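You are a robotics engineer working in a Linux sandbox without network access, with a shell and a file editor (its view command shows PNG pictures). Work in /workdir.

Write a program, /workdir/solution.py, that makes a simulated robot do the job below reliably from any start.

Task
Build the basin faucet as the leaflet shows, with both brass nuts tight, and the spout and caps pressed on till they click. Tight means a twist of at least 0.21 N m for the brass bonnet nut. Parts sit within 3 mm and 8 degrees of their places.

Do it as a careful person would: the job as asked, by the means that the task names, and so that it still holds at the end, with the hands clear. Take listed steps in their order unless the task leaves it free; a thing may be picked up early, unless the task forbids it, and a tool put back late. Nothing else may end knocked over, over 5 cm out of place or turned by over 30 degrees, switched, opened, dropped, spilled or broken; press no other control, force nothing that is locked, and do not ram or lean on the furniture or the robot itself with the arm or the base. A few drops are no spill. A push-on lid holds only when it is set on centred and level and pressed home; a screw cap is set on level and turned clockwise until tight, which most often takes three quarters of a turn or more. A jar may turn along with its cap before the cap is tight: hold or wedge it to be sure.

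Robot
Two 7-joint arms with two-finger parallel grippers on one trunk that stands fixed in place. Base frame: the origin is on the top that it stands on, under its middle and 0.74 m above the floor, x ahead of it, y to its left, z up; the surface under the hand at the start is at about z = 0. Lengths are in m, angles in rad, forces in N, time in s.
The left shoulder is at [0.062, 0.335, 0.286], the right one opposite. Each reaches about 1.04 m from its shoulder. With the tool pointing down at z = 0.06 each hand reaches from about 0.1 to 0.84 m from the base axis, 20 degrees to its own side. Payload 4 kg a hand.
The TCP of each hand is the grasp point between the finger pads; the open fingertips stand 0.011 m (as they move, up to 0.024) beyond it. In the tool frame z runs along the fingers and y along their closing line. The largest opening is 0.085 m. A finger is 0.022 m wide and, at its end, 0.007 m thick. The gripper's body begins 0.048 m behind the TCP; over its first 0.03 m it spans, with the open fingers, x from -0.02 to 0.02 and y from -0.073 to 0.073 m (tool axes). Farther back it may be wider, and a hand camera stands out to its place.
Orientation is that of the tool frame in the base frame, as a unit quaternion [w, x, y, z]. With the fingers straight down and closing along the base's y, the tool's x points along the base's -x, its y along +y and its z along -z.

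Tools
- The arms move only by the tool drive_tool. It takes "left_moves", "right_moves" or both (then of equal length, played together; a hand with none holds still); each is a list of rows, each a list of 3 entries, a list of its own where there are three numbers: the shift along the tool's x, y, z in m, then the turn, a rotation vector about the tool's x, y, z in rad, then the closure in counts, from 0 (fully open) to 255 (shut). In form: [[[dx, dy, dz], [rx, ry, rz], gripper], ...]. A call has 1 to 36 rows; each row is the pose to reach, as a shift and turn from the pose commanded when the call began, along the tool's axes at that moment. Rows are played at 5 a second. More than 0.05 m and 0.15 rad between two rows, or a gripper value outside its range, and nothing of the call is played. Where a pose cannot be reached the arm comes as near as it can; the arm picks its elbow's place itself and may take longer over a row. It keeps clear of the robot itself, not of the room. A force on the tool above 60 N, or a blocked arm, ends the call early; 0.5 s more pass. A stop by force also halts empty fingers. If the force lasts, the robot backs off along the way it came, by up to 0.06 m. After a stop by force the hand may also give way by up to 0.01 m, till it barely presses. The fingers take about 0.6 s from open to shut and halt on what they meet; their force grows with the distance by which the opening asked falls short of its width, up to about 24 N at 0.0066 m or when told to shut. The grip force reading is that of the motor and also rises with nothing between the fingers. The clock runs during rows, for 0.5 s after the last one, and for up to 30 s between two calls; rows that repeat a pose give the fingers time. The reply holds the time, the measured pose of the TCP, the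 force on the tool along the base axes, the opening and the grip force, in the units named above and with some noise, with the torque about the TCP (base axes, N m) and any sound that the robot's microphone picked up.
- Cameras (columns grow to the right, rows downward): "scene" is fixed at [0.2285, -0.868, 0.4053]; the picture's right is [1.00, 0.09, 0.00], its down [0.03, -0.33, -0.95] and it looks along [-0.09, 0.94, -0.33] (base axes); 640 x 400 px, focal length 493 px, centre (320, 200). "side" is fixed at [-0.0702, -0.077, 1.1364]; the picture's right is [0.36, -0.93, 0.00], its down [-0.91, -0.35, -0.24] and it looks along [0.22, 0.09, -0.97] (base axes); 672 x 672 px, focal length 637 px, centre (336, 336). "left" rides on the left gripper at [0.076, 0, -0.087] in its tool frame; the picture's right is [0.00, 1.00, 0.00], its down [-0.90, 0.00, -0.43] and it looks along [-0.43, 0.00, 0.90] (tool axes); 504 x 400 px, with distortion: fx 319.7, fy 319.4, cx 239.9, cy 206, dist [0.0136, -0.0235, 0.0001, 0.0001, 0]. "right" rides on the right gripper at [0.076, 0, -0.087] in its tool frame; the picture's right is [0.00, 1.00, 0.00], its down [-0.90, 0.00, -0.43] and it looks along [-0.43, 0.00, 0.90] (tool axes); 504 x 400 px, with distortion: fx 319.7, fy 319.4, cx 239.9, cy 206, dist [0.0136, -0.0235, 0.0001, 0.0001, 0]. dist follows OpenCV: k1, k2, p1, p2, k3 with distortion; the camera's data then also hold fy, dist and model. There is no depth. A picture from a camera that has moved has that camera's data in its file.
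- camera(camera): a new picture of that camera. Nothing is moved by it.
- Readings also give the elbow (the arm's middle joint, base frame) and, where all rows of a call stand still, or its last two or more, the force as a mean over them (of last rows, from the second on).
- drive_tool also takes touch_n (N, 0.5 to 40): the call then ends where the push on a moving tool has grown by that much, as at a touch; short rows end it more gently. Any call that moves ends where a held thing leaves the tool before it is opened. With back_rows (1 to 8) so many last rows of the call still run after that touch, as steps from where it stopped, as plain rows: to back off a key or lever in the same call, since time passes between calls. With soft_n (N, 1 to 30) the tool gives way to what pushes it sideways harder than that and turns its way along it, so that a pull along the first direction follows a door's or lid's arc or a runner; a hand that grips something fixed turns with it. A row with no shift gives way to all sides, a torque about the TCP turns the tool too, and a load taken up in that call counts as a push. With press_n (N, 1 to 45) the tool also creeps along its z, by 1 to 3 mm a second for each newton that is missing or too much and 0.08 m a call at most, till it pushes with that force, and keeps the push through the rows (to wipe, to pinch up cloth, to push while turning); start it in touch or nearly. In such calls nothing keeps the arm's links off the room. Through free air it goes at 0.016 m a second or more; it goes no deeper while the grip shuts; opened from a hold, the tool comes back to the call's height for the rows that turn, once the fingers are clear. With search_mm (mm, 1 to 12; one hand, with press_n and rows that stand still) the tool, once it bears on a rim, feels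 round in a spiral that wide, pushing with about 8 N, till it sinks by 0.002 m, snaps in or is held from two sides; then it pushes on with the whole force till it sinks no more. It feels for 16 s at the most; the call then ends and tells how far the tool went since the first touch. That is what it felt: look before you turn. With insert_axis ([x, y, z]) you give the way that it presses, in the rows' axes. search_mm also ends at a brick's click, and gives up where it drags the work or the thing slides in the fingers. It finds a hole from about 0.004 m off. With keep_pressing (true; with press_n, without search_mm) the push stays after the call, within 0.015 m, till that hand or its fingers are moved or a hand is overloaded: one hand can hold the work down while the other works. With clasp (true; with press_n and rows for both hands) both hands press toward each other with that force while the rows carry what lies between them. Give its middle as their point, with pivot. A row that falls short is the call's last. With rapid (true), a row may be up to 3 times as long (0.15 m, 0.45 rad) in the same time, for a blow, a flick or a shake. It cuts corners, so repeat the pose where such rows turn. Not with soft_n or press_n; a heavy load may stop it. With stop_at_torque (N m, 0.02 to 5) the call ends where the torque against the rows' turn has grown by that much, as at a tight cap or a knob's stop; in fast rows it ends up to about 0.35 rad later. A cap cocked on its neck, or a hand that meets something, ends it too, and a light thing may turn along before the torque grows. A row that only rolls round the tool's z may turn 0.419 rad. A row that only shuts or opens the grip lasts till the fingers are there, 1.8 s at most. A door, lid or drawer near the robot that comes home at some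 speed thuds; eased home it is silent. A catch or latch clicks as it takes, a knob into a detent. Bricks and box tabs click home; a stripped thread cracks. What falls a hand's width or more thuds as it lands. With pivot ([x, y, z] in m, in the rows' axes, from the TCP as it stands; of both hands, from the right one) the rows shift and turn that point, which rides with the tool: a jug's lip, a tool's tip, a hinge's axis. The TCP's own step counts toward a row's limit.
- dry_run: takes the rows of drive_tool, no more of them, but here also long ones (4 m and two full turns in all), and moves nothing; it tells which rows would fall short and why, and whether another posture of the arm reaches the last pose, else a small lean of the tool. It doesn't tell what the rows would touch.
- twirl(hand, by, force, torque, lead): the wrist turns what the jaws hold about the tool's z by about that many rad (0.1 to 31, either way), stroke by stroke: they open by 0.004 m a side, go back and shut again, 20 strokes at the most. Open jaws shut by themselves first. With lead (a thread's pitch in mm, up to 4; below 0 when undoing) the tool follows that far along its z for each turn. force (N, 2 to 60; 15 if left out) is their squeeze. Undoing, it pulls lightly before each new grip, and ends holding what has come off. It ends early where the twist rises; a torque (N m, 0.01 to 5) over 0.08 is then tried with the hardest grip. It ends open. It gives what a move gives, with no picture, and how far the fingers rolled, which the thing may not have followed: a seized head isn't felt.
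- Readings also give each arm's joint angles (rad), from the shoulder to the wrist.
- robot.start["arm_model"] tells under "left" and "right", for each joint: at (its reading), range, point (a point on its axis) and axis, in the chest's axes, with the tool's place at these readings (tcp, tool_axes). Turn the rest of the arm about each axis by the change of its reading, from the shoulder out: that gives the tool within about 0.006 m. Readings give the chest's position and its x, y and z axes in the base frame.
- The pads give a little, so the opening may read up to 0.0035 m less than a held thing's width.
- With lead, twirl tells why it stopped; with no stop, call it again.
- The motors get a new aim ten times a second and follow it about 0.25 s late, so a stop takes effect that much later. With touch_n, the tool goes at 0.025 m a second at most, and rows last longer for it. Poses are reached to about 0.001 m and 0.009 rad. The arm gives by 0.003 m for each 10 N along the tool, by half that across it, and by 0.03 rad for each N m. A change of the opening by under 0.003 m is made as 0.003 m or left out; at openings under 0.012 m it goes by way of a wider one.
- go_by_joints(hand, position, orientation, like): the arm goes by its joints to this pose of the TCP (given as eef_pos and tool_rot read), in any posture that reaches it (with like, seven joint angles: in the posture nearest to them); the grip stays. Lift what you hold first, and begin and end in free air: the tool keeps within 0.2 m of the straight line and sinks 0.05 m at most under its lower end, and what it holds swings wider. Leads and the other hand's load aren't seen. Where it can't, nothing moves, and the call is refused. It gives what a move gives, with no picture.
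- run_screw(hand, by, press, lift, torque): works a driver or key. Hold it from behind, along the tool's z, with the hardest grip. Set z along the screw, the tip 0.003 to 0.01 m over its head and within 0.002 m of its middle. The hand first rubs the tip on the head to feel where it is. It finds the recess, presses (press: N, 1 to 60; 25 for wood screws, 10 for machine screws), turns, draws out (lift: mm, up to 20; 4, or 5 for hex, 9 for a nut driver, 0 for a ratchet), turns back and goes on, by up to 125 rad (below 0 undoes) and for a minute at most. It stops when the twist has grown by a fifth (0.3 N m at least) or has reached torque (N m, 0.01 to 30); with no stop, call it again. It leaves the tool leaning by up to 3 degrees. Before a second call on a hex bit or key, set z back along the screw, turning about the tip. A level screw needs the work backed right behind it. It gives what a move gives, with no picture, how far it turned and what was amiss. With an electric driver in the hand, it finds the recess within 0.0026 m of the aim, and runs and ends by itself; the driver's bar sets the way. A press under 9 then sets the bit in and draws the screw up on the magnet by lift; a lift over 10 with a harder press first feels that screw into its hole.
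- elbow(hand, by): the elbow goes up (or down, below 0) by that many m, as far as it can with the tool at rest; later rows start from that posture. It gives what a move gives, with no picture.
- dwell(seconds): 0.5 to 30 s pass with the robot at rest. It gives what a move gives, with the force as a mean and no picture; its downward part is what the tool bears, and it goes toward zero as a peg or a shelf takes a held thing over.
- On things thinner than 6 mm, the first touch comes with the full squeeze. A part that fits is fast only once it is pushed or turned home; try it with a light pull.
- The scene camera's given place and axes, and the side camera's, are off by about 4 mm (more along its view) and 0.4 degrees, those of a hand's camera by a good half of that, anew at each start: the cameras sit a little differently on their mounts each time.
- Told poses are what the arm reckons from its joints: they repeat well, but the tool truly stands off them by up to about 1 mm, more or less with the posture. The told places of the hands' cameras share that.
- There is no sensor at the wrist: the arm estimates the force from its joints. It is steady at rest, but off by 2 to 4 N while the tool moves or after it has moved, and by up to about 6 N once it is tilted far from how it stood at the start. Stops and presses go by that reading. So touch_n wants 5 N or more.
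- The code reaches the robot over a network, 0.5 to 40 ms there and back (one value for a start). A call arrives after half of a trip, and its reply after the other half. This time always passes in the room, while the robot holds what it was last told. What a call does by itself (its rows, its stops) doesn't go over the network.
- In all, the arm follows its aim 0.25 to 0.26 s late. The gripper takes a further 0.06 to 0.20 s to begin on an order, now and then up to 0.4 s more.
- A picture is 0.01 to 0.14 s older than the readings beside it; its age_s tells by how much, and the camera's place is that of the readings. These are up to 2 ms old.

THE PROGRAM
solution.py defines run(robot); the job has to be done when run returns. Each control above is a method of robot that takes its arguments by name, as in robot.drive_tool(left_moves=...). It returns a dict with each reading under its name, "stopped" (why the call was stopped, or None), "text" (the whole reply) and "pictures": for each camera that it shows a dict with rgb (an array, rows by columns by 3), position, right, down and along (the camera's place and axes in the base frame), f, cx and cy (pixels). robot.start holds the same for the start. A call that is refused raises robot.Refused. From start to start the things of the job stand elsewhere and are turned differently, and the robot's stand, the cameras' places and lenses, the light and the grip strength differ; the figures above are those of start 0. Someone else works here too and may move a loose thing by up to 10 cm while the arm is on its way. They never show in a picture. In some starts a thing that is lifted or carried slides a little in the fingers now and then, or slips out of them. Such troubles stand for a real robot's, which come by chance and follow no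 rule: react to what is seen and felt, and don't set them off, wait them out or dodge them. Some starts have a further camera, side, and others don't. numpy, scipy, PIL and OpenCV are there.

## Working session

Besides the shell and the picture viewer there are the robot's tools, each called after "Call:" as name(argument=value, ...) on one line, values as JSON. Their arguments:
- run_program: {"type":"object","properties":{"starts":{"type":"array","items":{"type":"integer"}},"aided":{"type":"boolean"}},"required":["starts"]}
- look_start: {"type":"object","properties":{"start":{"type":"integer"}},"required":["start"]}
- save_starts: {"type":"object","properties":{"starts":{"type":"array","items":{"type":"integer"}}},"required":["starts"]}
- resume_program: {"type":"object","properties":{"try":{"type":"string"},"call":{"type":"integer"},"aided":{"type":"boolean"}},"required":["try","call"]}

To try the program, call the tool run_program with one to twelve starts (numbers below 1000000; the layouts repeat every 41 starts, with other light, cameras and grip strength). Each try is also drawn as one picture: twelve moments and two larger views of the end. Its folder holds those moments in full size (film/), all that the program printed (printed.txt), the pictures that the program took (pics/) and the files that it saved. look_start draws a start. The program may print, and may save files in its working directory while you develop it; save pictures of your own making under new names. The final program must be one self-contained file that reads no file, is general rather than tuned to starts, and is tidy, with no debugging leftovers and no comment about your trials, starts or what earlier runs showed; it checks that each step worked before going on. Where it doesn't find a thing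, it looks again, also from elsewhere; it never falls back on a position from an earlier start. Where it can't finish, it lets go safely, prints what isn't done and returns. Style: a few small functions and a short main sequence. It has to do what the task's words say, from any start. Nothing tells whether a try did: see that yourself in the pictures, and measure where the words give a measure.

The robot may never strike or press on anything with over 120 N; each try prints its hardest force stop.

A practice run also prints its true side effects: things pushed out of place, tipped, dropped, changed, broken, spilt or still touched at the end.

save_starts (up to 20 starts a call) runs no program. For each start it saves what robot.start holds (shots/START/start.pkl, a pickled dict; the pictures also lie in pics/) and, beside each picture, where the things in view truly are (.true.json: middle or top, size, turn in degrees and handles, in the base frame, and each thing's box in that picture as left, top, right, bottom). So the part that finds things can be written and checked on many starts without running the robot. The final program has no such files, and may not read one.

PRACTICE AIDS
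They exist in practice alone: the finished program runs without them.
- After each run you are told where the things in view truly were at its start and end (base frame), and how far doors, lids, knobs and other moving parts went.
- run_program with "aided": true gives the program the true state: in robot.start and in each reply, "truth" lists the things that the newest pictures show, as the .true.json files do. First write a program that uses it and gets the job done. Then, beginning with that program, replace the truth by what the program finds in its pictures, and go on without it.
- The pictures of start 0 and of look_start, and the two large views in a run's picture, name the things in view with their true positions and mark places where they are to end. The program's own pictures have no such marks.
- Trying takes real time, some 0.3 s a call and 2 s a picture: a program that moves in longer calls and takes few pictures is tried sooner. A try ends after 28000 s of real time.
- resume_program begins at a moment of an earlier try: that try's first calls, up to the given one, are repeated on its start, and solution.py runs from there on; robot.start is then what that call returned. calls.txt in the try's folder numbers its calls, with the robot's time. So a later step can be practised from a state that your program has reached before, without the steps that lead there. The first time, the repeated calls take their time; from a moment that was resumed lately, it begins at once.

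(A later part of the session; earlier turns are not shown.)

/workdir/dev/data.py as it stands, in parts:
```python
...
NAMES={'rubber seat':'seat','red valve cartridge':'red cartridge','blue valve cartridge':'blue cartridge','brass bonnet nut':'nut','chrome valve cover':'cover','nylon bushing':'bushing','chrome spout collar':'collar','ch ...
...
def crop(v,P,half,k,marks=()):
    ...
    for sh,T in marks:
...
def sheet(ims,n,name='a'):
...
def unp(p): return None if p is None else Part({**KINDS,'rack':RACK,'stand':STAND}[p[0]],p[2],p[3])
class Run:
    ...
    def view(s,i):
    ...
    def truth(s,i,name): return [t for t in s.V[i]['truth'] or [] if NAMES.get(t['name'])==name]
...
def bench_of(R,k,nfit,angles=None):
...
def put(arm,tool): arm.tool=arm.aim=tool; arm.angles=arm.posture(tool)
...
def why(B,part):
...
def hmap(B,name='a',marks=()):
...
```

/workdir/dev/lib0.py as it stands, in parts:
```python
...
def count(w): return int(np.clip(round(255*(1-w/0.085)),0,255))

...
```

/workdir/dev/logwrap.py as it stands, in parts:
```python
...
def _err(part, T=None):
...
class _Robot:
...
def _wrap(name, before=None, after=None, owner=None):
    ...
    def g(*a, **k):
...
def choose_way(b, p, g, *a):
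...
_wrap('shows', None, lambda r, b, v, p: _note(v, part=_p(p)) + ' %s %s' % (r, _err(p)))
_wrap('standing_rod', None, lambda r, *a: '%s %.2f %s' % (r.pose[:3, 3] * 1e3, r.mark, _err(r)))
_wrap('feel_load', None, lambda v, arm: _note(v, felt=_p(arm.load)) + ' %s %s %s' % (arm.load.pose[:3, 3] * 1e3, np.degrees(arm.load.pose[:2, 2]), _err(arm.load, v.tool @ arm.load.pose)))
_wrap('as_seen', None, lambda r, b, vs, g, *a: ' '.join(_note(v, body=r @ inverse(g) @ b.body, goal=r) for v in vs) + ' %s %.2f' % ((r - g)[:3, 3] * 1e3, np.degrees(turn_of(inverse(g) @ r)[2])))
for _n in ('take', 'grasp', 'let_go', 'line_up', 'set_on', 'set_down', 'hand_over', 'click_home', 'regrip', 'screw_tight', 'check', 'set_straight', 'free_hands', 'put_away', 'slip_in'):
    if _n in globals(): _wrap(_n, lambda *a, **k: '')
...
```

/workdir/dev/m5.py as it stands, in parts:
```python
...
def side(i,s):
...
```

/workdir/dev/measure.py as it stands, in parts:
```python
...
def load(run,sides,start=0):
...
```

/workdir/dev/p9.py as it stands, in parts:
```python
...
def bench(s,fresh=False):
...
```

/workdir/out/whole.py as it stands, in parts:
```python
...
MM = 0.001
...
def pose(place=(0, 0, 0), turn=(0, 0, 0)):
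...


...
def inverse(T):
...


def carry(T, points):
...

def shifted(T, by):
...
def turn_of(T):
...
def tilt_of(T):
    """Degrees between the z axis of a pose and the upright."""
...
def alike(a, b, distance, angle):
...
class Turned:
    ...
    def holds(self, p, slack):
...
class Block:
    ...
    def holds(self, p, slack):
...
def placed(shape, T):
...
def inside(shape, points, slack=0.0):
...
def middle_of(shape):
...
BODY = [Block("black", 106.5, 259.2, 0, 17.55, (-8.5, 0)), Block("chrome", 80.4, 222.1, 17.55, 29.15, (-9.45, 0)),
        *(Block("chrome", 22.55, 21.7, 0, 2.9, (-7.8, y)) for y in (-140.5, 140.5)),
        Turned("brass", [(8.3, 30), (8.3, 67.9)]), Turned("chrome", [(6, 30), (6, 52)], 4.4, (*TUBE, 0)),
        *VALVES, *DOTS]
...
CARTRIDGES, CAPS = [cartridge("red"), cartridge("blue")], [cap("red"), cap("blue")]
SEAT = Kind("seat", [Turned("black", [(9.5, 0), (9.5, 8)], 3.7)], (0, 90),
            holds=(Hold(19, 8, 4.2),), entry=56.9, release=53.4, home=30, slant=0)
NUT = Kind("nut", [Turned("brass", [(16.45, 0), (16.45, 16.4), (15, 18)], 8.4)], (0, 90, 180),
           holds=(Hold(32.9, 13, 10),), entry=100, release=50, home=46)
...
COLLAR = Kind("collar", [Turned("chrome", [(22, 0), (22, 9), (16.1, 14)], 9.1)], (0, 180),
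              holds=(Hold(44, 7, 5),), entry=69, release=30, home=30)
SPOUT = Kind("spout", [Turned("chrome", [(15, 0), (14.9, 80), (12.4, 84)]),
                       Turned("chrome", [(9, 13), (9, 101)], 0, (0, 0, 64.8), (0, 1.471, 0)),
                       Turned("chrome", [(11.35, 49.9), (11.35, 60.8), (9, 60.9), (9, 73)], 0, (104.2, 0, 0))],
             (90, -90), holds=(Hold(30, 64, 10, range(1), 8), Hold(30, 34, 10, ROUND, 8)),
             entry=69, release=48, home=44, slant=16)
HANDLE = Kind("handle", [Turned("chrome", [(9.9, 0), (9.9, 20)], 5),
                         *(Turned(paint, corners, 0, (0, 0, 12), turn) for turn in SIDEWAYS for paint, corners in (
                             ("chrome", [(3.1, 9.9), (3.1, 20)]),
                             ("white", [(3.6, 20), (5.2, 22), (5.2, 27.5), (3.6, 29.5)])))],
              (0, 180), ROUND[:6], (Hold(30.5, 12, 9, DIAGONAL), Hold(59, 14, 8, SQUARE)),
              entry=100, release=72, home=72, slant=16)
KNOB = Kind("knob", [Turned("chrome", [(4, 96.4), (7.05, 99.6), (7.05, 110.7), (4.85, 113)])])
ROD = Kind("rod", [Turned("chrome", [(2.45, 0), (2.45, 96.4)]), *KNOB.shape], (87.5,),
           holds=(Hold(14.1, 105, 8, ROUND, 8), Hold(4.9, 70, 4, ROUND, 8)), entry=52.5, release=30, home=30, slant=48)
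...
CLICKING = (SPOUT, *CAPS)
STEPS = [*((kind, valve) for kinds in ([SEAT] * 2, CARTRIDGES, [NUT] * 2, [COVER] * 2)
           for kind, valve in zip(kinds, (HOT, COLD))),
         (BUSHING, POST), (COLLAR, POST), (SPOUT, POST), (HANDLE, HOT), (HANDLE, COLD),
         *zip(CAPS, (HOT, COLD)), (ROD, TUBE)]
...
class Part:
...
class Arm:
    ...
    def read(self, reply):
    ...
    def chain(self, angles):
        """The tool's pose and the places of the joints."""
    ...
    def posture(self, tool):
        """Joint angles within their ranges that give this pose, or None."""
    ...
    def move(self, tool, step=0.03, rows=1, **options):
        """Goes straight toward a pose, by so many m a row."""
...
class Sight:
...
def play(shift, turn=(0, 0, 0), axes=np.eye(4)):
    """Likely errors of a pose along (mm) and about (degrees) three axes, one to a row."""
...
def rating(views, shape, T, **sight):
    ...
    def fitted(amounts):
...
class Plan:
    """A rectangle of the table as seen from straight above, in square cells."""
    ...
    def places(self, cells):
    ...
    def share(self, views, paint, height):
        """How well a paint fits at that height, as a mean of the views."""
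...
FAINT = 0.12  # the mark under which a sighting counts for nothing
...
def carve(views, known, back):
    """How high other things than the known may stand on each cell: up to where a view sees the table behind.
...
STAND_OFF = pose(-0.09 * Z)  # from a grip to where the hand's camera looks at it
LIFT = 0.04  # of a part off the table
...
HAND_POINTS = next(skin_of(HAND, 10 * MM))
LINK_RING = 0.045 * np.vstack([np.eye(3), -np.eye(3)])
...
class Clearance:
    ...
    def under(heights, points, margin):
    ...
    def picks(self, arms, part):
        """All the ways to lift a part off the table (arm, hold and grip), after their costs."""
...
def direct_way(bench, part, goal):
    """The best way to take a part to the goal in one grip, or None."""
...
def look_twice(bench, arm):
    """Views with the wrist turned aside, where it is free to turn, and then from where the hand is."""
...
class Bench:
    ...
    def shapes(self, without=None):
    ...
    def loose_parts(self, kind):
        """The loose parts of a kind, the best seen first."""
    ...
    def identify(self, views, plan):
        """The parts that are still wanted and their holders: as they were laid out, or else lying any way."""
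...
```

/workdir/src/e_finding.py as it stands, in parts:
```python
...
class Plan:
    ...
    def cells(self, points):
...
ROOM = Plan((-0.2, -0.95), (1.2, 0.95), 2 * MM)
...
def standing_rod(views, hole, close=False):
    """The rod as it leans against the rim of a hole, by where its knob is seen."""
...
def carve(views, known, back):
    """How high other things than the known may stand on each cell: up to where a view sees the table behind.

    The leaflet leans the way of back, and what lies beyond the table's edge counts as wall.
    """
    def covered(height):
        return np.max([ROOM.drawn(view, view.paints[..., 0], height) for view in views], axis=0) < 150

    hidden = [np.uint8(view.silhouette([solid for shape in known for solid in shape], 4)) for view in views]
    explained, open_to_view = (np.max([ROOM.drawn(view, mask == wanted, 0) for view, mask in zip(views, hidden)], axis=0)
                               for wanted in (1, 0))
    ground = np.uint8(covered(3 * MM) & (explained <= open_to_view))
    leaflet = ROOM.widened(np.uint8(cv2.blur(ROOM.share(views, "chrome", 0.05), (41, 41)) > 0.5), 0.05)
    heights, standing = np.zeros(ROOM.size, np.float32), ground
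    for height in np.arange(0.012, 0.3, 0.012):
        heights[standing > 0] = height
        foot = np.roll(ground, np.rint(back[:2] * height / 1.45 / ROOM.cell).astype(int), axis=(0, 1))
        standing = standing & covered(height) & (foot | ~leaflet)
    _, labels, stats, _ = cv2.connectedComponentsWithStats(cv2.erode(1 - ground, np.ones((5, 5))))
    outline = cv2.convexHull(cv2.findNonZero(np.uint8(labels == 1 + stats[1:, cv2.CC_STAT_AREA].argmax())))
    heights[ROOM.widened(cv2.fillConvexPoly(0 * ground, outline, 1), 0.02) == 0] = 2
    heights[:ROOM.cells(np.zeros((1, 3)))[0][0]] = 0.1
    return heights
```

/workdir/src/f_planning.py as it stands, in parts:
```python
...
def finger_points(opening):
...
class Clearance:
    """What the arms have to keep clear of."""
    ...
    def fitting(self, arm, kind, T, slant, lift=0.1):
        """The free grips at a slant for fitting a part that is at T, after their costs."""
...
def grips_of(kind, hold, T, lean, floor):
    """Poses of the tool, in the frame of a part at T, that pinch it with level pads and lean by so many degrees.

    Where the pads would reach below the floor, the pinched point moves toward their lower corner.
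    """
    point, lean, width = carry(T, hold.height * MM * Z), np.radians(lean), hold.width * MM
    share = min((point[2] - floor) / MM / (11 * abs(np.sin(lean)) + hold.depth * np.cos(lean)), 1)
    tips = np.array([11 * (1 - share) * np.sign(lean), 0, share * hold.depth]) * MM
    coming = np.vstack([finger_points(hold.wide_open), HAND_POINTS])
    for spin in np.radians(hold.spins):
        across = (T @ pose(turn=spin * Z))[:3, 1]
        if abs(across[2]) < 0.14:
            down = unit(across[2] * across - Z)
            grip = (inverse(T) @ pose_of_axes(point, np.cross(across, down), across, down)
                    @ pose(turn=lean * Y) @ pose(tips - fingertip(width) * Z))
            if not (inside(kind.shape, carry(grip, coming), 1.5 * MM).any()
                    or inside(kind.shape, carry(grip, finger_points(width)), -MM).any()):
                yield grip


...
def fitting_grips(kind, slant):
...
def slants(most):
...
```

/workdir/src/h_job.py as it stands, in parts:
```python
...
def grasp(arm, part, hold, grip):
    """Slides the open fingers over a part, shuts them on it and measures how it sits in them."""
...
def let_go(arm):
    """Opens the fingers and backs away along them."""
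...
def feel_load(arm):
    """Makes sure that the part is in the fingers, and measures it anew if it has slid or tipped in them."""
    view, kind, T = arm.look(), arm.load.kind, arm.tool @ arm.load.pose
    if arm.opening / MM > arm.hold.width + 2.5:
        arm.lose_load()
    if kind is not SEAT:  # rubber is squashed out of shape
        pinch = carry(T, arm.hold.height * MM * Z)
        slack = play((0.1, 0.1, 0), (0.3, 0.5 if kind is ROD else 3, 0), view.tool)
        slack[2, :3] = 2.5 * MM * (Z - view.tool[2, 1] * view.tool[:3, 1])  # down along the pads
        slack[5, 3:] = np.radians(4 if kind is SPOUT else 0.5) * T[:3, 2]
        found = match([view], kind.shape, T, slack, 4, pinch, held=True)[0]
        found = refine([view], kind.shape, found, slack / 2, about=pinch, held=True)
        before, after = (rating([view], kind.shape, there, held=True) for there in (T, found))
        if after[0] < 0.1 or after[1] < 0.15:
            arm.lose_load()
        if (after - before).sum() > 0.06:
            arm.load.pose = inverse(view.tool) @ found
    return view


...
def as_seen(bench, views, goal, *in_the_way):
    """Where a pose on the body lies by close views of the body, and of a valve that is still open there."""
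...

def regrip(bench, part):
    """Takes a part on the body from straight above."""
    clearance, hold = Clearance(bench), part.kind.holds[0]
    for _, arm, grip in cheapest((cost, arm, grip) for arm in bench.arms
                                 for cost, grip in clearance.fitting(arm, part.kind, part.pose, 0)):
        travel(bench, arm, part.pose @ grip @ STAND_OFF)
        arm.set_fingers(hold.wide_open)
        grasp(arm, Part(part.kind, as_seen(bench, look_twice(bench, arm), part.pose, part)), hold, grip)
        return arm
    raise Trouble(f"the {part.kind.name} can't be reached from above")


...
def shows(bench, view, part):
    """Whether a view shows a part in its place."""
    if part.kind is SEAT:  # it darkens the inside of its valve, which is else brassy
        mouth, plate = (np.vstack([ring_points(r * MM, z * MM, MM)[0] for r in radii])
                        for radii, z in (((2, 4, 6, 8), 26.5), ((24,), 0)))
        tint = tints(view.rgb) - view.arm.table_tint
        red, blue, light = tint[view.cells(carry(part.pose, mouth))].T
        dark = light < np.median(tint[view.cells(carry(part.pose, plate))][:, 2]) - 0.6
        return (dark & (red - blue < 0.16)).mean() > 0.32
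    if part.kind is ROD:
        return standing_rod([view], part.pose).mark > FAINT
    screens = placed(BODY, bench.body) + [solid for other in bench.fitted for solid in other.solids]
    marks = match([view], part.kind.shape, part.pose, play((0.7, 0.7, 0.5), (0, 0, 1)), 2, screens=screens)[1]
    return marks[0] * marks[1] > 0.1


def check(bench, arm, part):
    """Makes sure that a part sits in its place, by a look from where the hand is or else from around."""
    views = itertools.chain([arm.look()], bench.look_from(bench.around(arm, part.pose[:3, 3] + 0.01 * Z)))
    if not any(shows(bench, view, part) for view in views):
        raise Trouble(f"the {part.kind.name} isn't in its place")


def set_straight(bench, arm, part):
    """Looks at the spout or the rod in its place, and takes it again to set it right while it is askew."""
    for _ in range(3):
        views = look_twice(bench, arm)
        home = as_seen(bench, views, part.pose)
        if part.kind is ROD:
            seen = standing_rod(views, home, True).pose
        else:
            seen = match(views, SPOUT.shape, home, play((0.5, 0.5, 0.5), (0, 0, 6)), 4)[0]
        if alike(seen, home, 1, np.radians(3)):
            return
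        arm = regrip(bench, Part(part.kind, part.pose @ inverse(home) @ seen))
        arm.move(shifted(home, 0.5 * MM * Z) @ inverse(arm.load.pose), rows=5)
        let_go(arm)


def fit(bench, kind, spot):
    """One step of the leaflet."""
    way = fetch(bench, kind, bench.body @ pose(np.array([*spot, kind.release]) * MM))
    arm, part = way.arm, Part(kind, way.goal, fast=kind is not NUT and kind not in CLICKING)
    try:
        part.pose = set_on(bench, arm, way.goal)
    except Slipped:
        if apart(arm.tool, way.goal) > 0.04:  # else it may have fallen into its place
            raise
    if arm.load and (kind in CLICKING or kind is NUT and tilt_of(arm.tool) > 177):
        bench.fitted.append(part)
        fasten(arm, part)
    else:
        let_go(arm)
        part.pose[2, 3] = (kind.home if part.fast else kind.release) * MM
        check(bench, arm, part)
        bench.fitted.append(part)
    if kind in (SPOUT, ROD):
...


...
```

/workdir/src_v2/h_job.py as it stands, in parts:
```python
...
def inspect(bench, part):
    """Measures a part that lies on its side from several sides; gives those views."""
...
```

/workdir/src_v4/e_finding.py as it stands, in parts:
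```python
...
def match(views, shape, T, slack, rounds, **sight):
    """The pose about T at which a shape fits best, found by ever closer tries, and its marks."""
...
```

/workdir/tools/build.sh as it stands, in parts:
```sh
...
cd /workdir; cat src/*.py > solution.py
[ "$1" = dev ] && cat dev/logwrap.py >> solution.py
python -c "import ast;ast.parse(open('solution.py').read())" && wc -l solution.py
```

View /workdir/out/a.png

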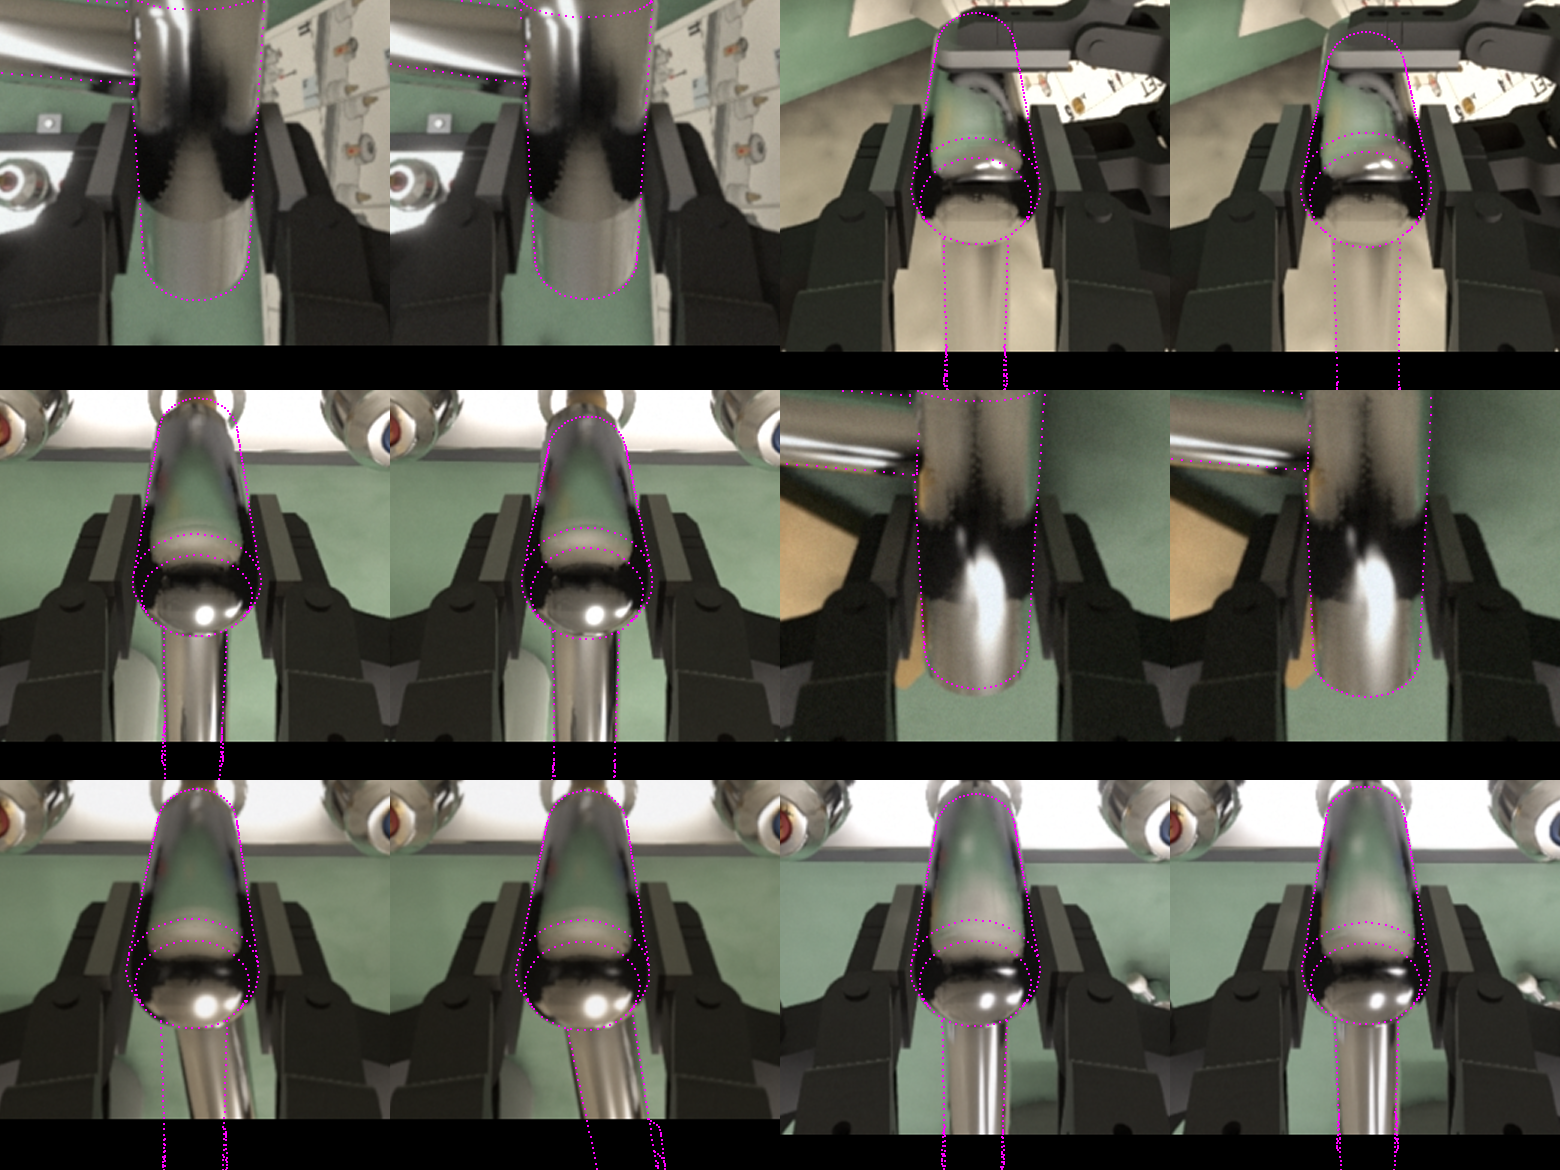

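```bash
cd /workdir && python - <<'E'
import re
def sub(f,a,b):
    s=open(f).read(); assert s.count(a)==1,(f,a,s.count(a)); open(f,'w').write(s.replace(a,b))
sub('src/f_planning.py','finger_points(width)), -MM).any()','finger_points(width)), -2 * MM).any()')
sub('src/h_job.py','(after - before).sum() > 0.06','(after - before).sum() > 0.07')
sub('src/h_job.py','if arm.load and (kind in CLICKING or kind is NUT and tilt_of(arm.tool) > 177):','if arm.load and (kind in CAPS or kind is NUT and tilt_of(arm.tool) > 177):')
sub('src/h_job.py','''    """Takes a part on the body from straight above."""
    clearance, hold = Clearance(bench), part.kind.holds[0]
    for _, arm, grip in cheapest((cost, arm, grip) for arm in bench.arms
                                 for cost, grip in clearance.fitting(arm, part.kind, part.pose, 0)):
''','''    """Takes a part that is on the body, a nut from straight above."""
    clearance, hold = Clearance(bench), part.kind.holds[0]
    ways = itertools.product(bench.arms, slants(0 if part.kind is NUT else part.kind.slant))
    for _, arm, grip in cheapest((cost, arm, grip) for arm, slant in ways
                                 for cost, grip in clearance.fitting(arm, part.kind, part.pose, slant)):
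''')
sub('src/h_job.py',"can't be reached from above","can't be reached on the body")
sub('src/e_finding.py','''    heights[:ROOM.cells(np.zeros((1, 3)))[0][0]] = 0.1
''','''    behind = heights[:ROOM.cells(np.zeros((1, 3)))[0][0]]
    behind[:] = behind.clip(0, 0.1)
''')
E
cd dev; cat u9.py; cat > w3.py <<'E'
from data import *
print({s:len(fitting_grips(HANDLE,s)) for s in slants(16)})
res=collections.defaultdict(lambda:[[],[]])
for s in range(112,124):
    R=Run(f'022_start{s}')
    for i,x in enumerate(R.V):
        if 'check' in x['stack'] and x.get('part'):
            p=unp(x['part']); n=x['step']
            if p.kind in (SEAT,): continue
            B=bench_of(R,0,n); v=R.view(i)
            screens = placed(BODY, B.body) + [solid for other in B.fitted for solid in other.solids]
            def mk(v,p):
                if p.kind is ROD: return standing_rod([v],p.pose).mark
                m=match([v], p.kind.shape, p.pose, play((0.7, 0.7, 0.5), (0, 0, 1)), 2, screens=screens)[1]; return m[0]*m[1]
            res[p.kind.name][0].append((round(mk(v,p),2),s,i))
            # absent: views of line_up of the same step (before), part in hand hides little
            for j in range(i-1,0,-1):
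                y=R.V[j]
                if y['step']==n-1 and 'check' in y['stack'] or y['step']==n and 'line_up' in y['stack'] and 'feel_load' not in y['stack']:
                    res[p.kind.name][1].append((round(mk(R.view(j),p),2),s,j))
                if y['step']<n-1: break
for k,(a,b) in res.items(): print(k,'present',sorted(a)[:4],len(a),'absent',sorted(b)[::-1][:4],len(b))
E
timeout 570 python w3.py
```

```text
from data import *
MOUTH=[Turned("black",[(9,26),(9,26.4)])]
res=collections.defaultdict(lambda:([],[]))
for s in (112,113,116,117,119,120,121,123):
    R=Run(f'022_start{s}'); B=bench_of(R,0,0)
    for k,part in enumerate(R.fitted):
        if part.kind is ROD: continue
        screens=placed(BODY,R.body)+[x for p in R.fitted[:k] for x in p.solids]
        shape=MOUTH if part.kind is SEAT else part.kind.shape
        pos=[i for i,x in enumerate(R.V) if x['stack'][-1:]==['check'] and x['step']==k]
        if part.kind is NUT: pos=[i for i,x in enumerate(R.V) if 'line_up' in x['stack'] and x['step']==k+1][:1]
        neg=[i for i,x in enumerate(R.V) if x['stack'][-1:]==['check'] and x['step']<k][-2:]
        if k<2: neg=list(range(14,20))
        for j,idx in enumerate((pos,neg)):
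            for i in idx:
                v=R.view(i)
                if not v.clear[v.cells(part.pose[:3,3])] and j: continue
                T,m=match([v],shape,part.pose,play((.7,.7,.5),(0,0,1)),2,screens=screens)
                res[part.kind.name.split()[-1]][j].append(m[:2])
for k,(p,n) in res.items():
    p,n=np.array(p),np.array(n)
    f=lambda a:np.percentile(a,[0,15,50,85,100]).round(2)
    print(k,len(p),len(n),'edge+',f(p[:,0]),'-',f(n[:,0]),'\n      paint+',f(p[:,1]),'-',f(n[:,1]))
{0: 4, -8: 4, 8: 4, -16: 0, 16: 0}
red cartridge present [(np.float64(0.24), 121, 46), (np.float64(0.32), 114, 44), (np.float64(0.33), 119, 48), (np.float64(0.33), 120, 49)] 10 absent [(np.float64(0.11), 123, 46), (np.float64(0.09), 113, 46), (np.float64(0.08), 117, 42), (np.float64(0.08), 116, 43)] 44
blue cartridge present [(np.float64(0.11), 118, 57), (np.float64(0.23), 113, 58), (np.float64(0.33), 121, 56), (np.float64(0.34), 119, 58)] 10 absent [(np.float64(0.02), 123, 55), (np.float64(0.02), 123, 54), (np.float64(0.02), 123, 52), (np.float64(0.02), 123, 51)] 40
cover present [(np.float64(0.29), 119, 100), (np.float64(0.38), 116, 76), (np.float64(0.38), 123, 83), (np.float64(0.42), 117, 87)] 16 absent [(np.float64(0.12), 113, 85), (np.float64(0.1), 113, 78), (np.float64(0.09), 123, 80), (np.float64(0.09), 117, 74)] 41
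bushing present [(np.float64(0.23), 112, 87), (np.float64(0.33), 120, 103), (np.float64(0.36), 117, 94), (np.float64(0.37), 119, 107)] 8 absent [(np.float64(0.1), 116, 83), (np.float64(0.06), 113, 109), (np.float64(0.03), 121, 104), (np.float64(0.03), 120, 101)] 24
collar present [(np.float64(0.55), 123, 97), (np.float64(0.59), 116, 96), (np.float64(0.62), 120, 109), (np.float64(0.63), 112, 94)] 8 absent [(np.float64(0.21), 123, 90), (np.float64(0.21), 121, 110), (np.float64(0.19), 116, 93), (np.float64(0.18), 113, 112)] 24
spout present [(np.float64(0.23), 121, 158), (np.float64(0.37), 119, 124), (np.float64(0.38), 112, 104), (np.float64(0.38), 113, 147)] 8 absent [(np.float64(0.11), 112, 102), (np.float64(0.09), 116, 104), (np.float64(0.07), 121, 156), (np.float64(0.06), 123, 105)] 24
handle present [(np.float64(0.18), 112, 121), (np.float64(0.18), 113, 154), (np.float64(0.18), 120, 126), (np.float64(0.19), 112, 111)] 15 absent [(np.float64(0.03), 123, 122), (np.float64(0.03), 120, 131), (np.float64(0.02), 123, 123), (np.float64(0.02), 121, 162)] 47
red cap present [(np.float64(0.31), 116, 127), (np.float64(0.31), 119, 145), (np.float64(0.38), 113, 168), (np.float64(0.4), 112, 128)] 7 absent [(np.float64(0.0), 123, 130), (np.float64(0.0), 123, 129), (np.float64(0.0), 123, 125), (np.float64(0.0), 120, 138)] 21
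blue cap present [(np.float64(0.24), 112, 135), (np.float64(0.28), 113, 175), (np.float64(0.28), 116, 134), (np.float64(0.33), 119, 152)] 7 absent [(np.float64(0.02), 113, 173), (np.float64(0.01), 123, 137), (np.float64(0.01), 123, 132), (np.float64(0.01), 113, 172)] 21
rod present [(np.float64(0.03), 117, 149), (np.float64(0.04), 123, 146), (np.float64(0.07), 120, 171), (np.float64(0.08), 119, 159)] 6 absent [(np.float64(0.16), 119, 152), (np.float64(0.14), 112, 154), (np.float64(0.13), 116, 134), (np.float64(0.12), 123, 139)] 22
nut present [(np.float64(0.44), 118, 63), (np.float64(0.52), 114, 114), (np.float64(0.55), 116, 66)] 3 absent [(np.float64(0.17), 114, 111), (np.float64(0.14), 118, 57), (np.float64(0.13), 114, 112), (np.float64(0.09), 118, 61)] 8
```

```bash
cd /workdir/dev && cat > w4.py <<'E'
from data import *
ims=[]
for s in (112,116,117,119,120,123):
    R=Run(f'022_start{s}')
    for i,x in enumerate(R.V):
        if 'check' in x['stack'] and x.get('part') and x['part'][0]=='rod':
            p=unp(x['part']); v=R.view(i); r=standing_rod([v],p.pose,True)
            t=R.truth(i,'rod'); print(s,i,r.mark,t and ((t[0]['centre']-p.pose[:3,3])*1e3,t[0]['tilt']),rating([v],KNOB.shape,r.pose))
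            ims.append(crop(v,carry(p.pose,.08*Z),100,2,[(ROD.shape,r.pose)]))
sheet(ims,3)
E
python w4.py
```

```text
112 159 0.10993864025573816 (array([ 7.24 ,  1.995, 55.941]), 4) [0.398 0.966 0.349]
116 157 0.08897537629358965 (array([-2.689,  0.289, 56.979]), 4) [0.258 0.979 0.381]
117 149 0.02652610576855295 (array([ 0.422,  1.794, 57.256]), 2) [0.307 0.976 0.247]
119 159 0.08385381624926727 (array([-1.123,  0.135, 57.008]), 1) [0.416 0.981 0.357]
120 171 0.07204816898009167 (array([ 76.301,  53.961, -24.603]), 87) [0.205 0.99  0.382]
123 146 0.040063147154088534 (array([ 0.063,  1.936, 57.381]), 1) [0.524 0.813 0.269]
```

View /workdir/out/a.png

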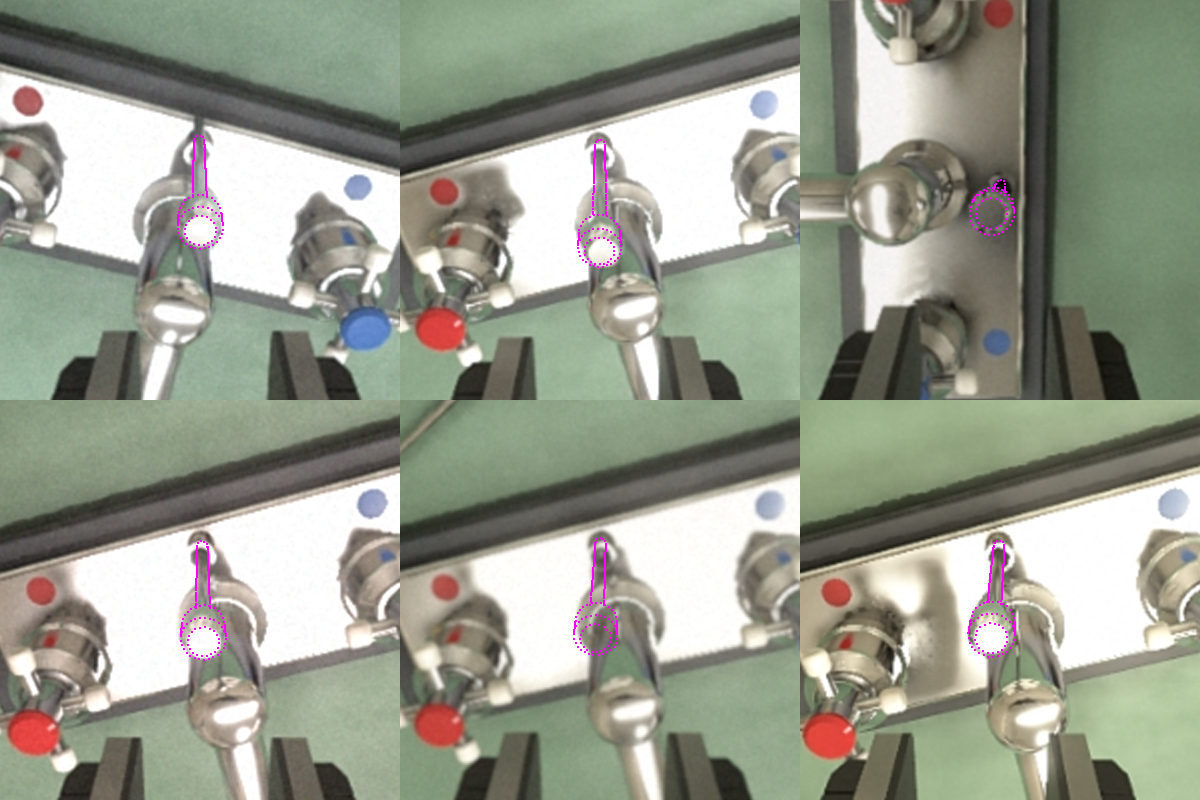

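```bash
cd /workdir && python - <<'E'
def sub(f,a,b):
    s=open(f).read(); assert s.count(a)==1,(f,a,s.count(a)); open(f,'w').write(s.replace(a,b))
f='src/h_job.py'
s=open(f).read()
i,j=s.index('def set_straight'),s.index('def fit(bench')
s=s[:i]+'''def stand_up(bench, rod):
    """Takes the rod by its knob, which shows that it stands in its tube, and sets it straight till it stays so."""
    for _ in range(3):
        arm = regrip(bench, rod)
        let_go(arm)
        if alike(*inspect(bench, arm, rod), 1, np.radians(3)):
            return


'''+s[j:]
open(f,'w').write(s)
sub(f,'''def regrip(bench, part):
    """Takes a part that is on the body, a nut from straight above."""''','''def inspect(bench, arm, part):
    """Where a part on the body belongs, and where it is: the rod may lean, and the spout may be turned."""
    views = look_twice(bench, arm)
    home = as_seen(bench, views, part.pose, part)
    if part.kind is SPOUT:
        return home, match(views, SPOUT.shape, home, play((0.3, 0.3, 0.5), (0, 0, 6)), 4)[0]
    return home, standing_rod(views, home, True).pose if part.kind is ROD else home


def regrip(bench, part):
    """Takes a part that is on the body, a nut from straight above, and sets it straight."""''')
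sub(f,'''        grasp(arm, Part(part.kind, as_seen(bench, look_twice(bench, arm), part.pose, part)), hold, grip)
''','''        home, seen = inspect(bench, arm, part)
        grasp(arm, Part(part.kind, seen), hold, grip)
        arm.move(home @ grip, rows=4)
''')
sub(f,'''    if part.kind is ROD:
        return standing_rod([view], part.pose).mark > FAINT
''','')
sub(f,'return marks[0] * marks[1] > 0.1','return marks[0] * marks[1] > (0.3 if part.kind in (NUT, COLLAR) else 0.15)  # these hide edges like their own')
sub(f,'''        check(bench, arm, part)
        bench.fitted.append(part)
    if kind in (SPOUT, ROD):
        set_straight(bench, arm, part)
''','''        stand_up(bench, part) if kind is ROD else check(bench, arm, part)
        bench.fitted.append(part)
''')
sub('dev/logwrap.py',"'set_straight'","'stand_up'")
sub('dev/logwrap.py',"_wrap('standing_rod'","_wrap('inspect', None, lambda r, b, a, p: 'off %s turn %s %s' % ((r[1] - r[0])[:3, 3] * 1e3, np.degrees(turn_of(inverse(r[0]) @ r[1])), _err(p, r[1])))\n_wrap('standing_rod'")
E
cd dev; cat > x1.py <<'E'
from data import *
def check_layout(name):
    R=Run(name); B=bench_of(R,0,0); B.loose=[]
    idx=[i for i,x in enumerate(R.V) if 'survey' in x['stack'] and x['step']==0][:22]
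    idx=[i for k,i in enumerate(idx) if i==k]
    views=[R.view(i) for i in idx]
    t0=time.time()
    table = ROOM.places(np.nonzero(cv2.erode(ROOM.share(views, "table", 0), np.ones((15, 15))) > 0.5))
    plan = Plan(table.min(axis=0) - 0.03, table.max(axis=0) + 0.03, 3 * MM)
    B.loose=B.identify(views,plan); B.other_things=carve(views,B.shapes(),-B.body[:3,0])
    s=int(name.split('start')[1]); T=[t for t in truth(s%41) if t['name'] in NAMES]
    out=[]
    for t in T:
        ps=[p for p in B.loose if p.kind.name==NAMES[t['name']]]
        d=min((np.linalg.norm((middle_of(p.solids)-t['centre'])[:2]) for p in ps),default=9)
        if d>0.006 and not (NAMES[t['name']]=='spout' and d<0.02): out.append('MISS %s %.0f'%(NAMES[t['name']],d*1e3))
    print(name,'L',s%41,'n',len(B.loose),'minmark %.2f'%min(p.mark for p in B.loose),out,'%.0fs'%(time.time()-t0),flush=True)
    pickle.dump(dict(loose=[(p.kind.name,0,p.pose,p.mark) for p in B.loose],other=B.other_things,body=B.body),open(f'/workdir/out/sv_{name}.pkl','wb'))
    for a in B.arms: put(a,a.rest)
    res=[]
    for kind,spot in STEPS:
        goal=B.body@pose(np.array([*spot,kind.release])*MM); parts=B.loose_parts(kind); t0=time.time()
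        if not parts: res.append('NO '+kind.name); continue
        part=parts[0]; w=choose_way(B,part,goal)
        if w is None: res.append('UNREACH %s %s'%(kind.name,(part.pose[:3,3]*1e3).round()))
        elif not w.final and not (kind is SPOUT and w.taker): res.append('%s %s %.0fs'%(kind.name,'both' if w.taker else 'table',time.time()-t0))
        B.loose.remove(part); g=(w.taker.goal if w and w.taker else w.goal if w and w.final else goal).copy(); g[2,3]=kind.home*MM; P=Part(kind,g); B.fitted.append(P)
        if kind in (NUT,SPOUT,ROD):
            C=Clearance(B)
            if not cheapest((c,) for a in B.arms for sl in slants(0 if kind is NUT else kind.slant) for c,_ in C.fitting(a,kind,g,sl)): res.append('NOREGRIP '+kind.name)
    print('    ',res,flush=True)
for n in sys.argv[1:]: check_layout(n)
E
(timeout 1500 python x1.py $(cd ../runs; ls -d 022_* | head -6) > ../out/x1a.txt 2>&1 &) ; timeout 560 python x1.py $(cd ../runs; ls -d 022_* | tail -6) > ../out/x1b.txt 2>&1; cat ../out/x1a.txt ../out/x1b.txt
```

```text
022_start112 L 30 n 18 minmark 0.22 [] 19s
     []
022_start113 L 31 n 18 minmark 0.25 [] 28s
     ['seat table 1s']
022_start114 L 32 n 18 minmark 0.25 [] 21s
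     ['UNREACH blue cap [204.  50.   0.]']
022_start115 L 33 n 18 minmark 0.31 [] 19s
     ['seat table 1s', 'cover table 2s', 'UNREACH spout [418. 131.  14.]']
022_start116 L 34 n 18 minmark 0.23 [] 18s
     ['seat table 1s']
022_start117 L 35 n 18 minmark 0.34 [] 20s
022_start118 L 36 n 18 minmark 0.17 ['MISS cover 262'] 22s
     ['UNREACH cover [ 605. -636.    0.]', 'handle table 1s']
022_start119 L 37 n 18 minmark 0.28 ['MISS spout 21'] 30s
     ['seat table 1s']
022_start120 L 38 n 18 minmark 0.23 [] 19s
     ['seat table 1s']
022_start121 L 39 n 18 minmark 0.27 ['MISS spout 20'] 18s
     ['handle table 1s']
022_start122 L 40 n 18 minmark 0.24 [] 17s
     ['UNREACH spout [ 201. -219.   16.]', 'handle table 1s', 'handle table 1s']
022_start123 L 0 n 18 minmark 0.29 [] 18s
     ['red cartridge table 1s', 'handle table 1s']
```

```bash
cd /workdir/dev && cat >> data.py <<'E'
def saved_bench(name,upto=None):
    R=Run(name); B=bench_of(R,0,0); D=pickle.load(open(f'/workdir/out/sv_{name}.pkl','rb')); B.loose=[unp(p) for p in D['loose']]; B.other_things=D['other']; B.fitted=[]
    for a in B.arms: put(a,a.rest)
    for kind,spot in STEPS[:upto or 0]:
        B.loose.remove(B.loose_parts(kind)[0]); B.fitted.append(Part(kind,B.body@pose(np.array([*spot,kind.home])*MM)))
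    kind,spot=STEPS[upto or 0]
    return R,B,B.loose_parts(kind)[0],B.body@pose(np.array([*spot,kind.release])*MM)
def why_fit(B,part,T,slant,lift=LIFT):
    C=Clearance(B,part); kind=part.kind
    for arm in B.arms:
        c=collections.Counter()
        for g in fitting_grips(kind,slant):
            tool=T@g
            if abs(tool[2,1])>=.14 or tool[2,2]>=0: c['unlevel']+=1; continue
            c[reason(C,arm,tool,kind.holds[0].wide_open,lift)]+=1
        print(arm.side[0],slant,dict(c))
def reason(C,arm,tool,o,lift=LIFT):
    if C.under(C.near,carry(tool,finger_points(o)),-MM): return 'fingers'
    for n,t in zip('gsu',(tool,tool@STAND_OFF,shifted(tool,lift*Z))):
        a=arm.posture(t)
        if a is None: return 'ik'+n
        tl,j=arm.chain(a); P=carry(tl,HAND_POINTS); links=(np.linspace(j[3],j[5],9)[:,None]+LINK_RING).reshape(-1,3)
        if C.under(C.far,P,8*MM): return 'hand'+n
        if C.under(C.far,links,8*MM): return 'link'+n
        if inside(C.columns,P).any(): return 'col'+n
    return 'ok'
E
cat > x2.py <<'E'
from data import *
for s in (113,115,116,119,120):
  for k in (0,1):
    R,B,p,g=saved_bench(f'022_start{s}',k)
    if not direct_way(B,p,g): print(s,k,p.pose[:3,3]*1e3,g[:3,3]*1e3); why_fit(B,p,p.pose,0); why_fit(B,p,g,0,.1)
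R,B,p,g=saved_bench('022_start123',2); print(p.pose[:3,3],g[:3,3])
for sl in (-8,0,8): why_fit(B,p,p.pose,sl)
why_fit(B,p,g,0,.1)
E
python x2.py
```

```text
113 1 [174.321 343.028   0.   ] [304.747 -20.     53.364]
l 0 {'ikg': 20, 'fingers': 4}
r 0 {'handg': 15, 'ikg': 1, 'fingers': 4, 'colg': 4}
l 0 {'ok': 23, 'ikg': 1}
r 0 {'ok': 23, 'ikg': 1}
115 1 [124.105 506.624   0.   ] [305.116 179.883  53.498]
l 0 {'ikg': 24}
r 0 {'ikg': 24}
l 0 {'ok': 23, 'ikg': 1}
r 0 {'ok': 23, 'ikg': 1}
116 0 [177.389 367.076   0.   ] [304.762 139.744  53.429]
l 0 {'ikg': 24}
r 0 {'handg': 13, 'ikg': 1, 'colg': 10}
l 0 {'ok': 24}
r 0 {'ok': 23, 'ikg': 1}
119 1 [188.54  301.294   0.   ] [ 305.1   -120.122   53.397]
l 0 {'ikg': 24}
r 0 {'handg': 11, 'colg': 12, 'ikg': 1}
l 0 {'ok': 23, 'ikg': 1}
r 0 {'ok': 23, 'ikg': 1}
120 1 [226.682 482.25    0.   ] [304.745 180.004  52.958]
l 0 {'ikg': 24}
r 0 {'ikg': 24}
l 0 {'ok': 23, 'ikg': 1}
r 0 {'ok': 23, 'ikg': 1}
[0.183 0.408 0.   ] [0.305 0.24  0.038]
l -8 {'ikg': 4}
r -8 {'ikg': 3, 'handg': 1}
l 0 {'ikg': 4}
r 0 {'ikg': 4}
l 8 {'ikg': 4}
r 8 {'ikg': 3, 'colg': 1}
l 0 {'ok': 4}
r 0 {'ok': 4}
```

```bash
cd /workdir/dev && cat > x3.py <<'E'
from data import *
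ims=[]
for s,k in ((114,14),(115,10),(122,10)):
    R,B,p,g=saved_bench(f'022_start{s}',k)
    print(s,p.kind.name,p.pose[:3,3]*1e3,tilt_of(p.pose),'body',B.body[:3,3]*1e3)
    C=Clearance(B,p); pk=cheapest(C.picks(B.arms,p),500); print(len(pk),[(round(c,2),a.side,h.width,h.height) for c,a,h,_ in pk[:6]])
    if not pk: why(B,p)
    for sl in slants(p.kind.slant): why_fit(B,p,g,sl,.1)
    hmap(B,'h',[p.pose[:3,3]]); im=cv2.imread('/workdir/out/h.png'); ims.append(im[150:650,150:800])
sheet(ims,3)
E
python x3.py
```

```text
114 blue cap [204.215  50.203   0.   ] 0.0 body [305.156  60.482  -0.189]
0 []
l 20.9 -48 {'fingers': 24}
l 20.9 -40 {'fingers': 24}
l 20.9 -32 {'fingers': 24}
l 20.9 -24 {'fingers': 24}
l 20.9 -16 {'fingers': 24}
l 20.9 -8 {'fingers': 24}
l 20.9 0 {'fingers': 24}
l 20.9 8 {'fingers': 24}
l 20.9 16 {'fingers': 24}
l 20.9 24 {'fingers': 24}
l 20.9 32 {'fingers': 24}
l 20.9 40 {'fingers': 24}
l 20.9 48 {'fingers': 24}
r 20.9 -48 {'fingers': 24}
r 20.9 -40 {'fingers': 24}
r 20.9 -32 {'fingers': 24}
r 20.9 -24 {'fingers': 24}
r 20.9 -16 {'fingers': 24}
r 20.9 -8 {'fingers': 24}
r 20.9 0 {'fingers': 24}
r 20.9 8 {'fingers': 24}
r 20.9 16 {'fingers': 24}
r 20.9 24 {'fingers': 24}
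r 20.9 32 {'fingers': 24}
r 20.9 40 {'fingers': 24}
r 20.9 48 {'fingers': 24}
l 0 {'ok': 23, 'ikg': 1}
r 0 {'ok': 23, 'ikg': 1}
l -8 {'ok': 23, 'ikg': 1}
r -8 {'ok': 24}
l 8 {'ok': 23, 'ikg': 1}
r 8 {'ok': 22, 'ikg': 2}
l -16 {'ok': 24}
r -16 {'ok': 24}
l 16 {'ok': 22, 'ikg': 2}
r 16 {'ok': 22, 'ikg': 2}
l -24 {'ok': 24}
r -24 {'ok': 24}
l 24 {'ok': 22, 'ikg': 2}
r 24 {'ok': 22, 'ikg': 2}
115 spout [417.692 130.804  13.556] 89.37387798267258 body [305.076 259.888   0.106]
0 []
l 30 -48 {}
l 30 -40 {}
l 30 -32 {}
l 30 -24 {}
l 30 -16 {}
l 30 -8 {}
l 30 0 {}
l 30 8 {}
l 30 16 {}
l 30 24 {}
l 30 32 {}
l 30 40 {}
l 30 48 {}
l 30 -48 {'fingers': 2}
l 30 -40 {'fingers': 2}
l 30 -32 {'fingers': 2}
l 30 -24 {'fingers': 2}
l 30 -16 {'fingers': 2}
l 30 -8 {'fingers': 2}
l 30 0 {'fingers': 2}
l 30 8 {'fingers': 2}
l 30 16 {'fingers': 2}
l 30 24 {'fingers': 2}
l 30 32 {'fingers': 2}
l 30 40 {'fingers': 2}
l 30 48 {'fingers': 2}
r 30 -48 {}
r 30 -40 {}
r 30 -32 {}
r 30 -24 {}
r 30 -16 {}
r 30 -8 {}
r 30 0 {}
r 30 8 {}
r 30 16 {}
r 30 24 {}
r 30 32 {}
r 30 40 {}
r 30 48 {}
r 30 -48 {'fingers': 2}
r 30 -40 {'fingers': 2}
r 30 -32 {'fingers': 2}
r 30 -24 {'fingers': 2}
r 30 -16 {'fingers': 2}
r 30 -8 {'fingers': 2}
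r 30 0 {'fingers': 2}
r 30 8 {'fingers': 2}
r 30 16 {'fingers': 2}
r 30 24 {'fingers': 2}
r 30 32 {'fingers': 2}
r 30 40 {'fingers': 2}
r 30 48 {'fingers': 2}
l 0 {'ok': 1}
r 0 {'ok': 1}
l -8 {'ok': 1}
r -8 {'ok': 1}
l 8 {'ok': 1}
r 8 {'ok': 1}
l -16 {'ok': 1}
r -16 {'ok': 1}
l 16 {'ikg': 1}
r 16 {'ok': 1}
122 spout [ 200.854 -218.57    16.419] 91.909297943913 body [255.145 -90.1     0.088]
0 []
l 30 -48 {}
l 30 -40 {}
l 30 -32 {}
l 30 -24 {}
l 30 -16 {}
l 30 -8 {}
l 30 0 {}
l 30 8 {}
l 30 16 {}
l 30 24 {}
l 30 32 {}
l 30 40 {}
l 30 48 {}
l 30 -48 {'ikg': 1, 'handg': 1}
l 30 -40 {'handg': 2}
l 30 -32 {'handg': 2}
l 30 -24 {'handg': 2}
l 30 -16 {'handg': 2}
l 30 -8 {'handg': 2}
l 30 0 {'handg': 2}
l 30 8 {'handg': 2}
l 30 16 {'handg': 2}
l 30 24 {'handg': 2}
l 30 32 {'handg': 2}
l 30 40 {'handg': 2}
l 30 48 {'handg': 1, 'ikg': 1}
r 30 -48 {}
r 30 -40 {}
r 30 -32 {}
r 30 -24 {}
r 30 -16 {}
r 30 -8 {}
r 30 0 {}
r 30 8 {}
r 30 16 {}
r 30 24 {}
r 30 32 {}
r 30 40 {}
r 30 48 {}
r 30 -48 {'ikg': 1, 'handg': 1}
r 30 -40 {'ikg': 1, 'handg': 1}
r 30 -32 {'ikg': 1, 'handg': 1}
r 30 -24 {'ikg': 1, 'handg': 1}
r 30 -16 {'ikg': 2}
r 30 -8 {'ikg': 2}
r 30 0 {'ikg': 2}
r 30 8 {'ikg': 2}
r 30 16 {'ikg': 2}
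r 30 24 {'ikg': 2}
r 30 32 {'ikg': 2}
r 30 40 {'ikg': 2}
r 30 48 {'ikg': 2}
l 0 {'ok': 1}
r 0 {'ok': 1}
l -8 {'ok': 1}
r -8 {'ok': 1}
l 8 {'ok': 1}
r 8 {'ok': 1}
l -16 {'ok': 1}
r -16 {'ok': 1}
l 16 {'ok': 1}
r 16 {'ok': 1}
```

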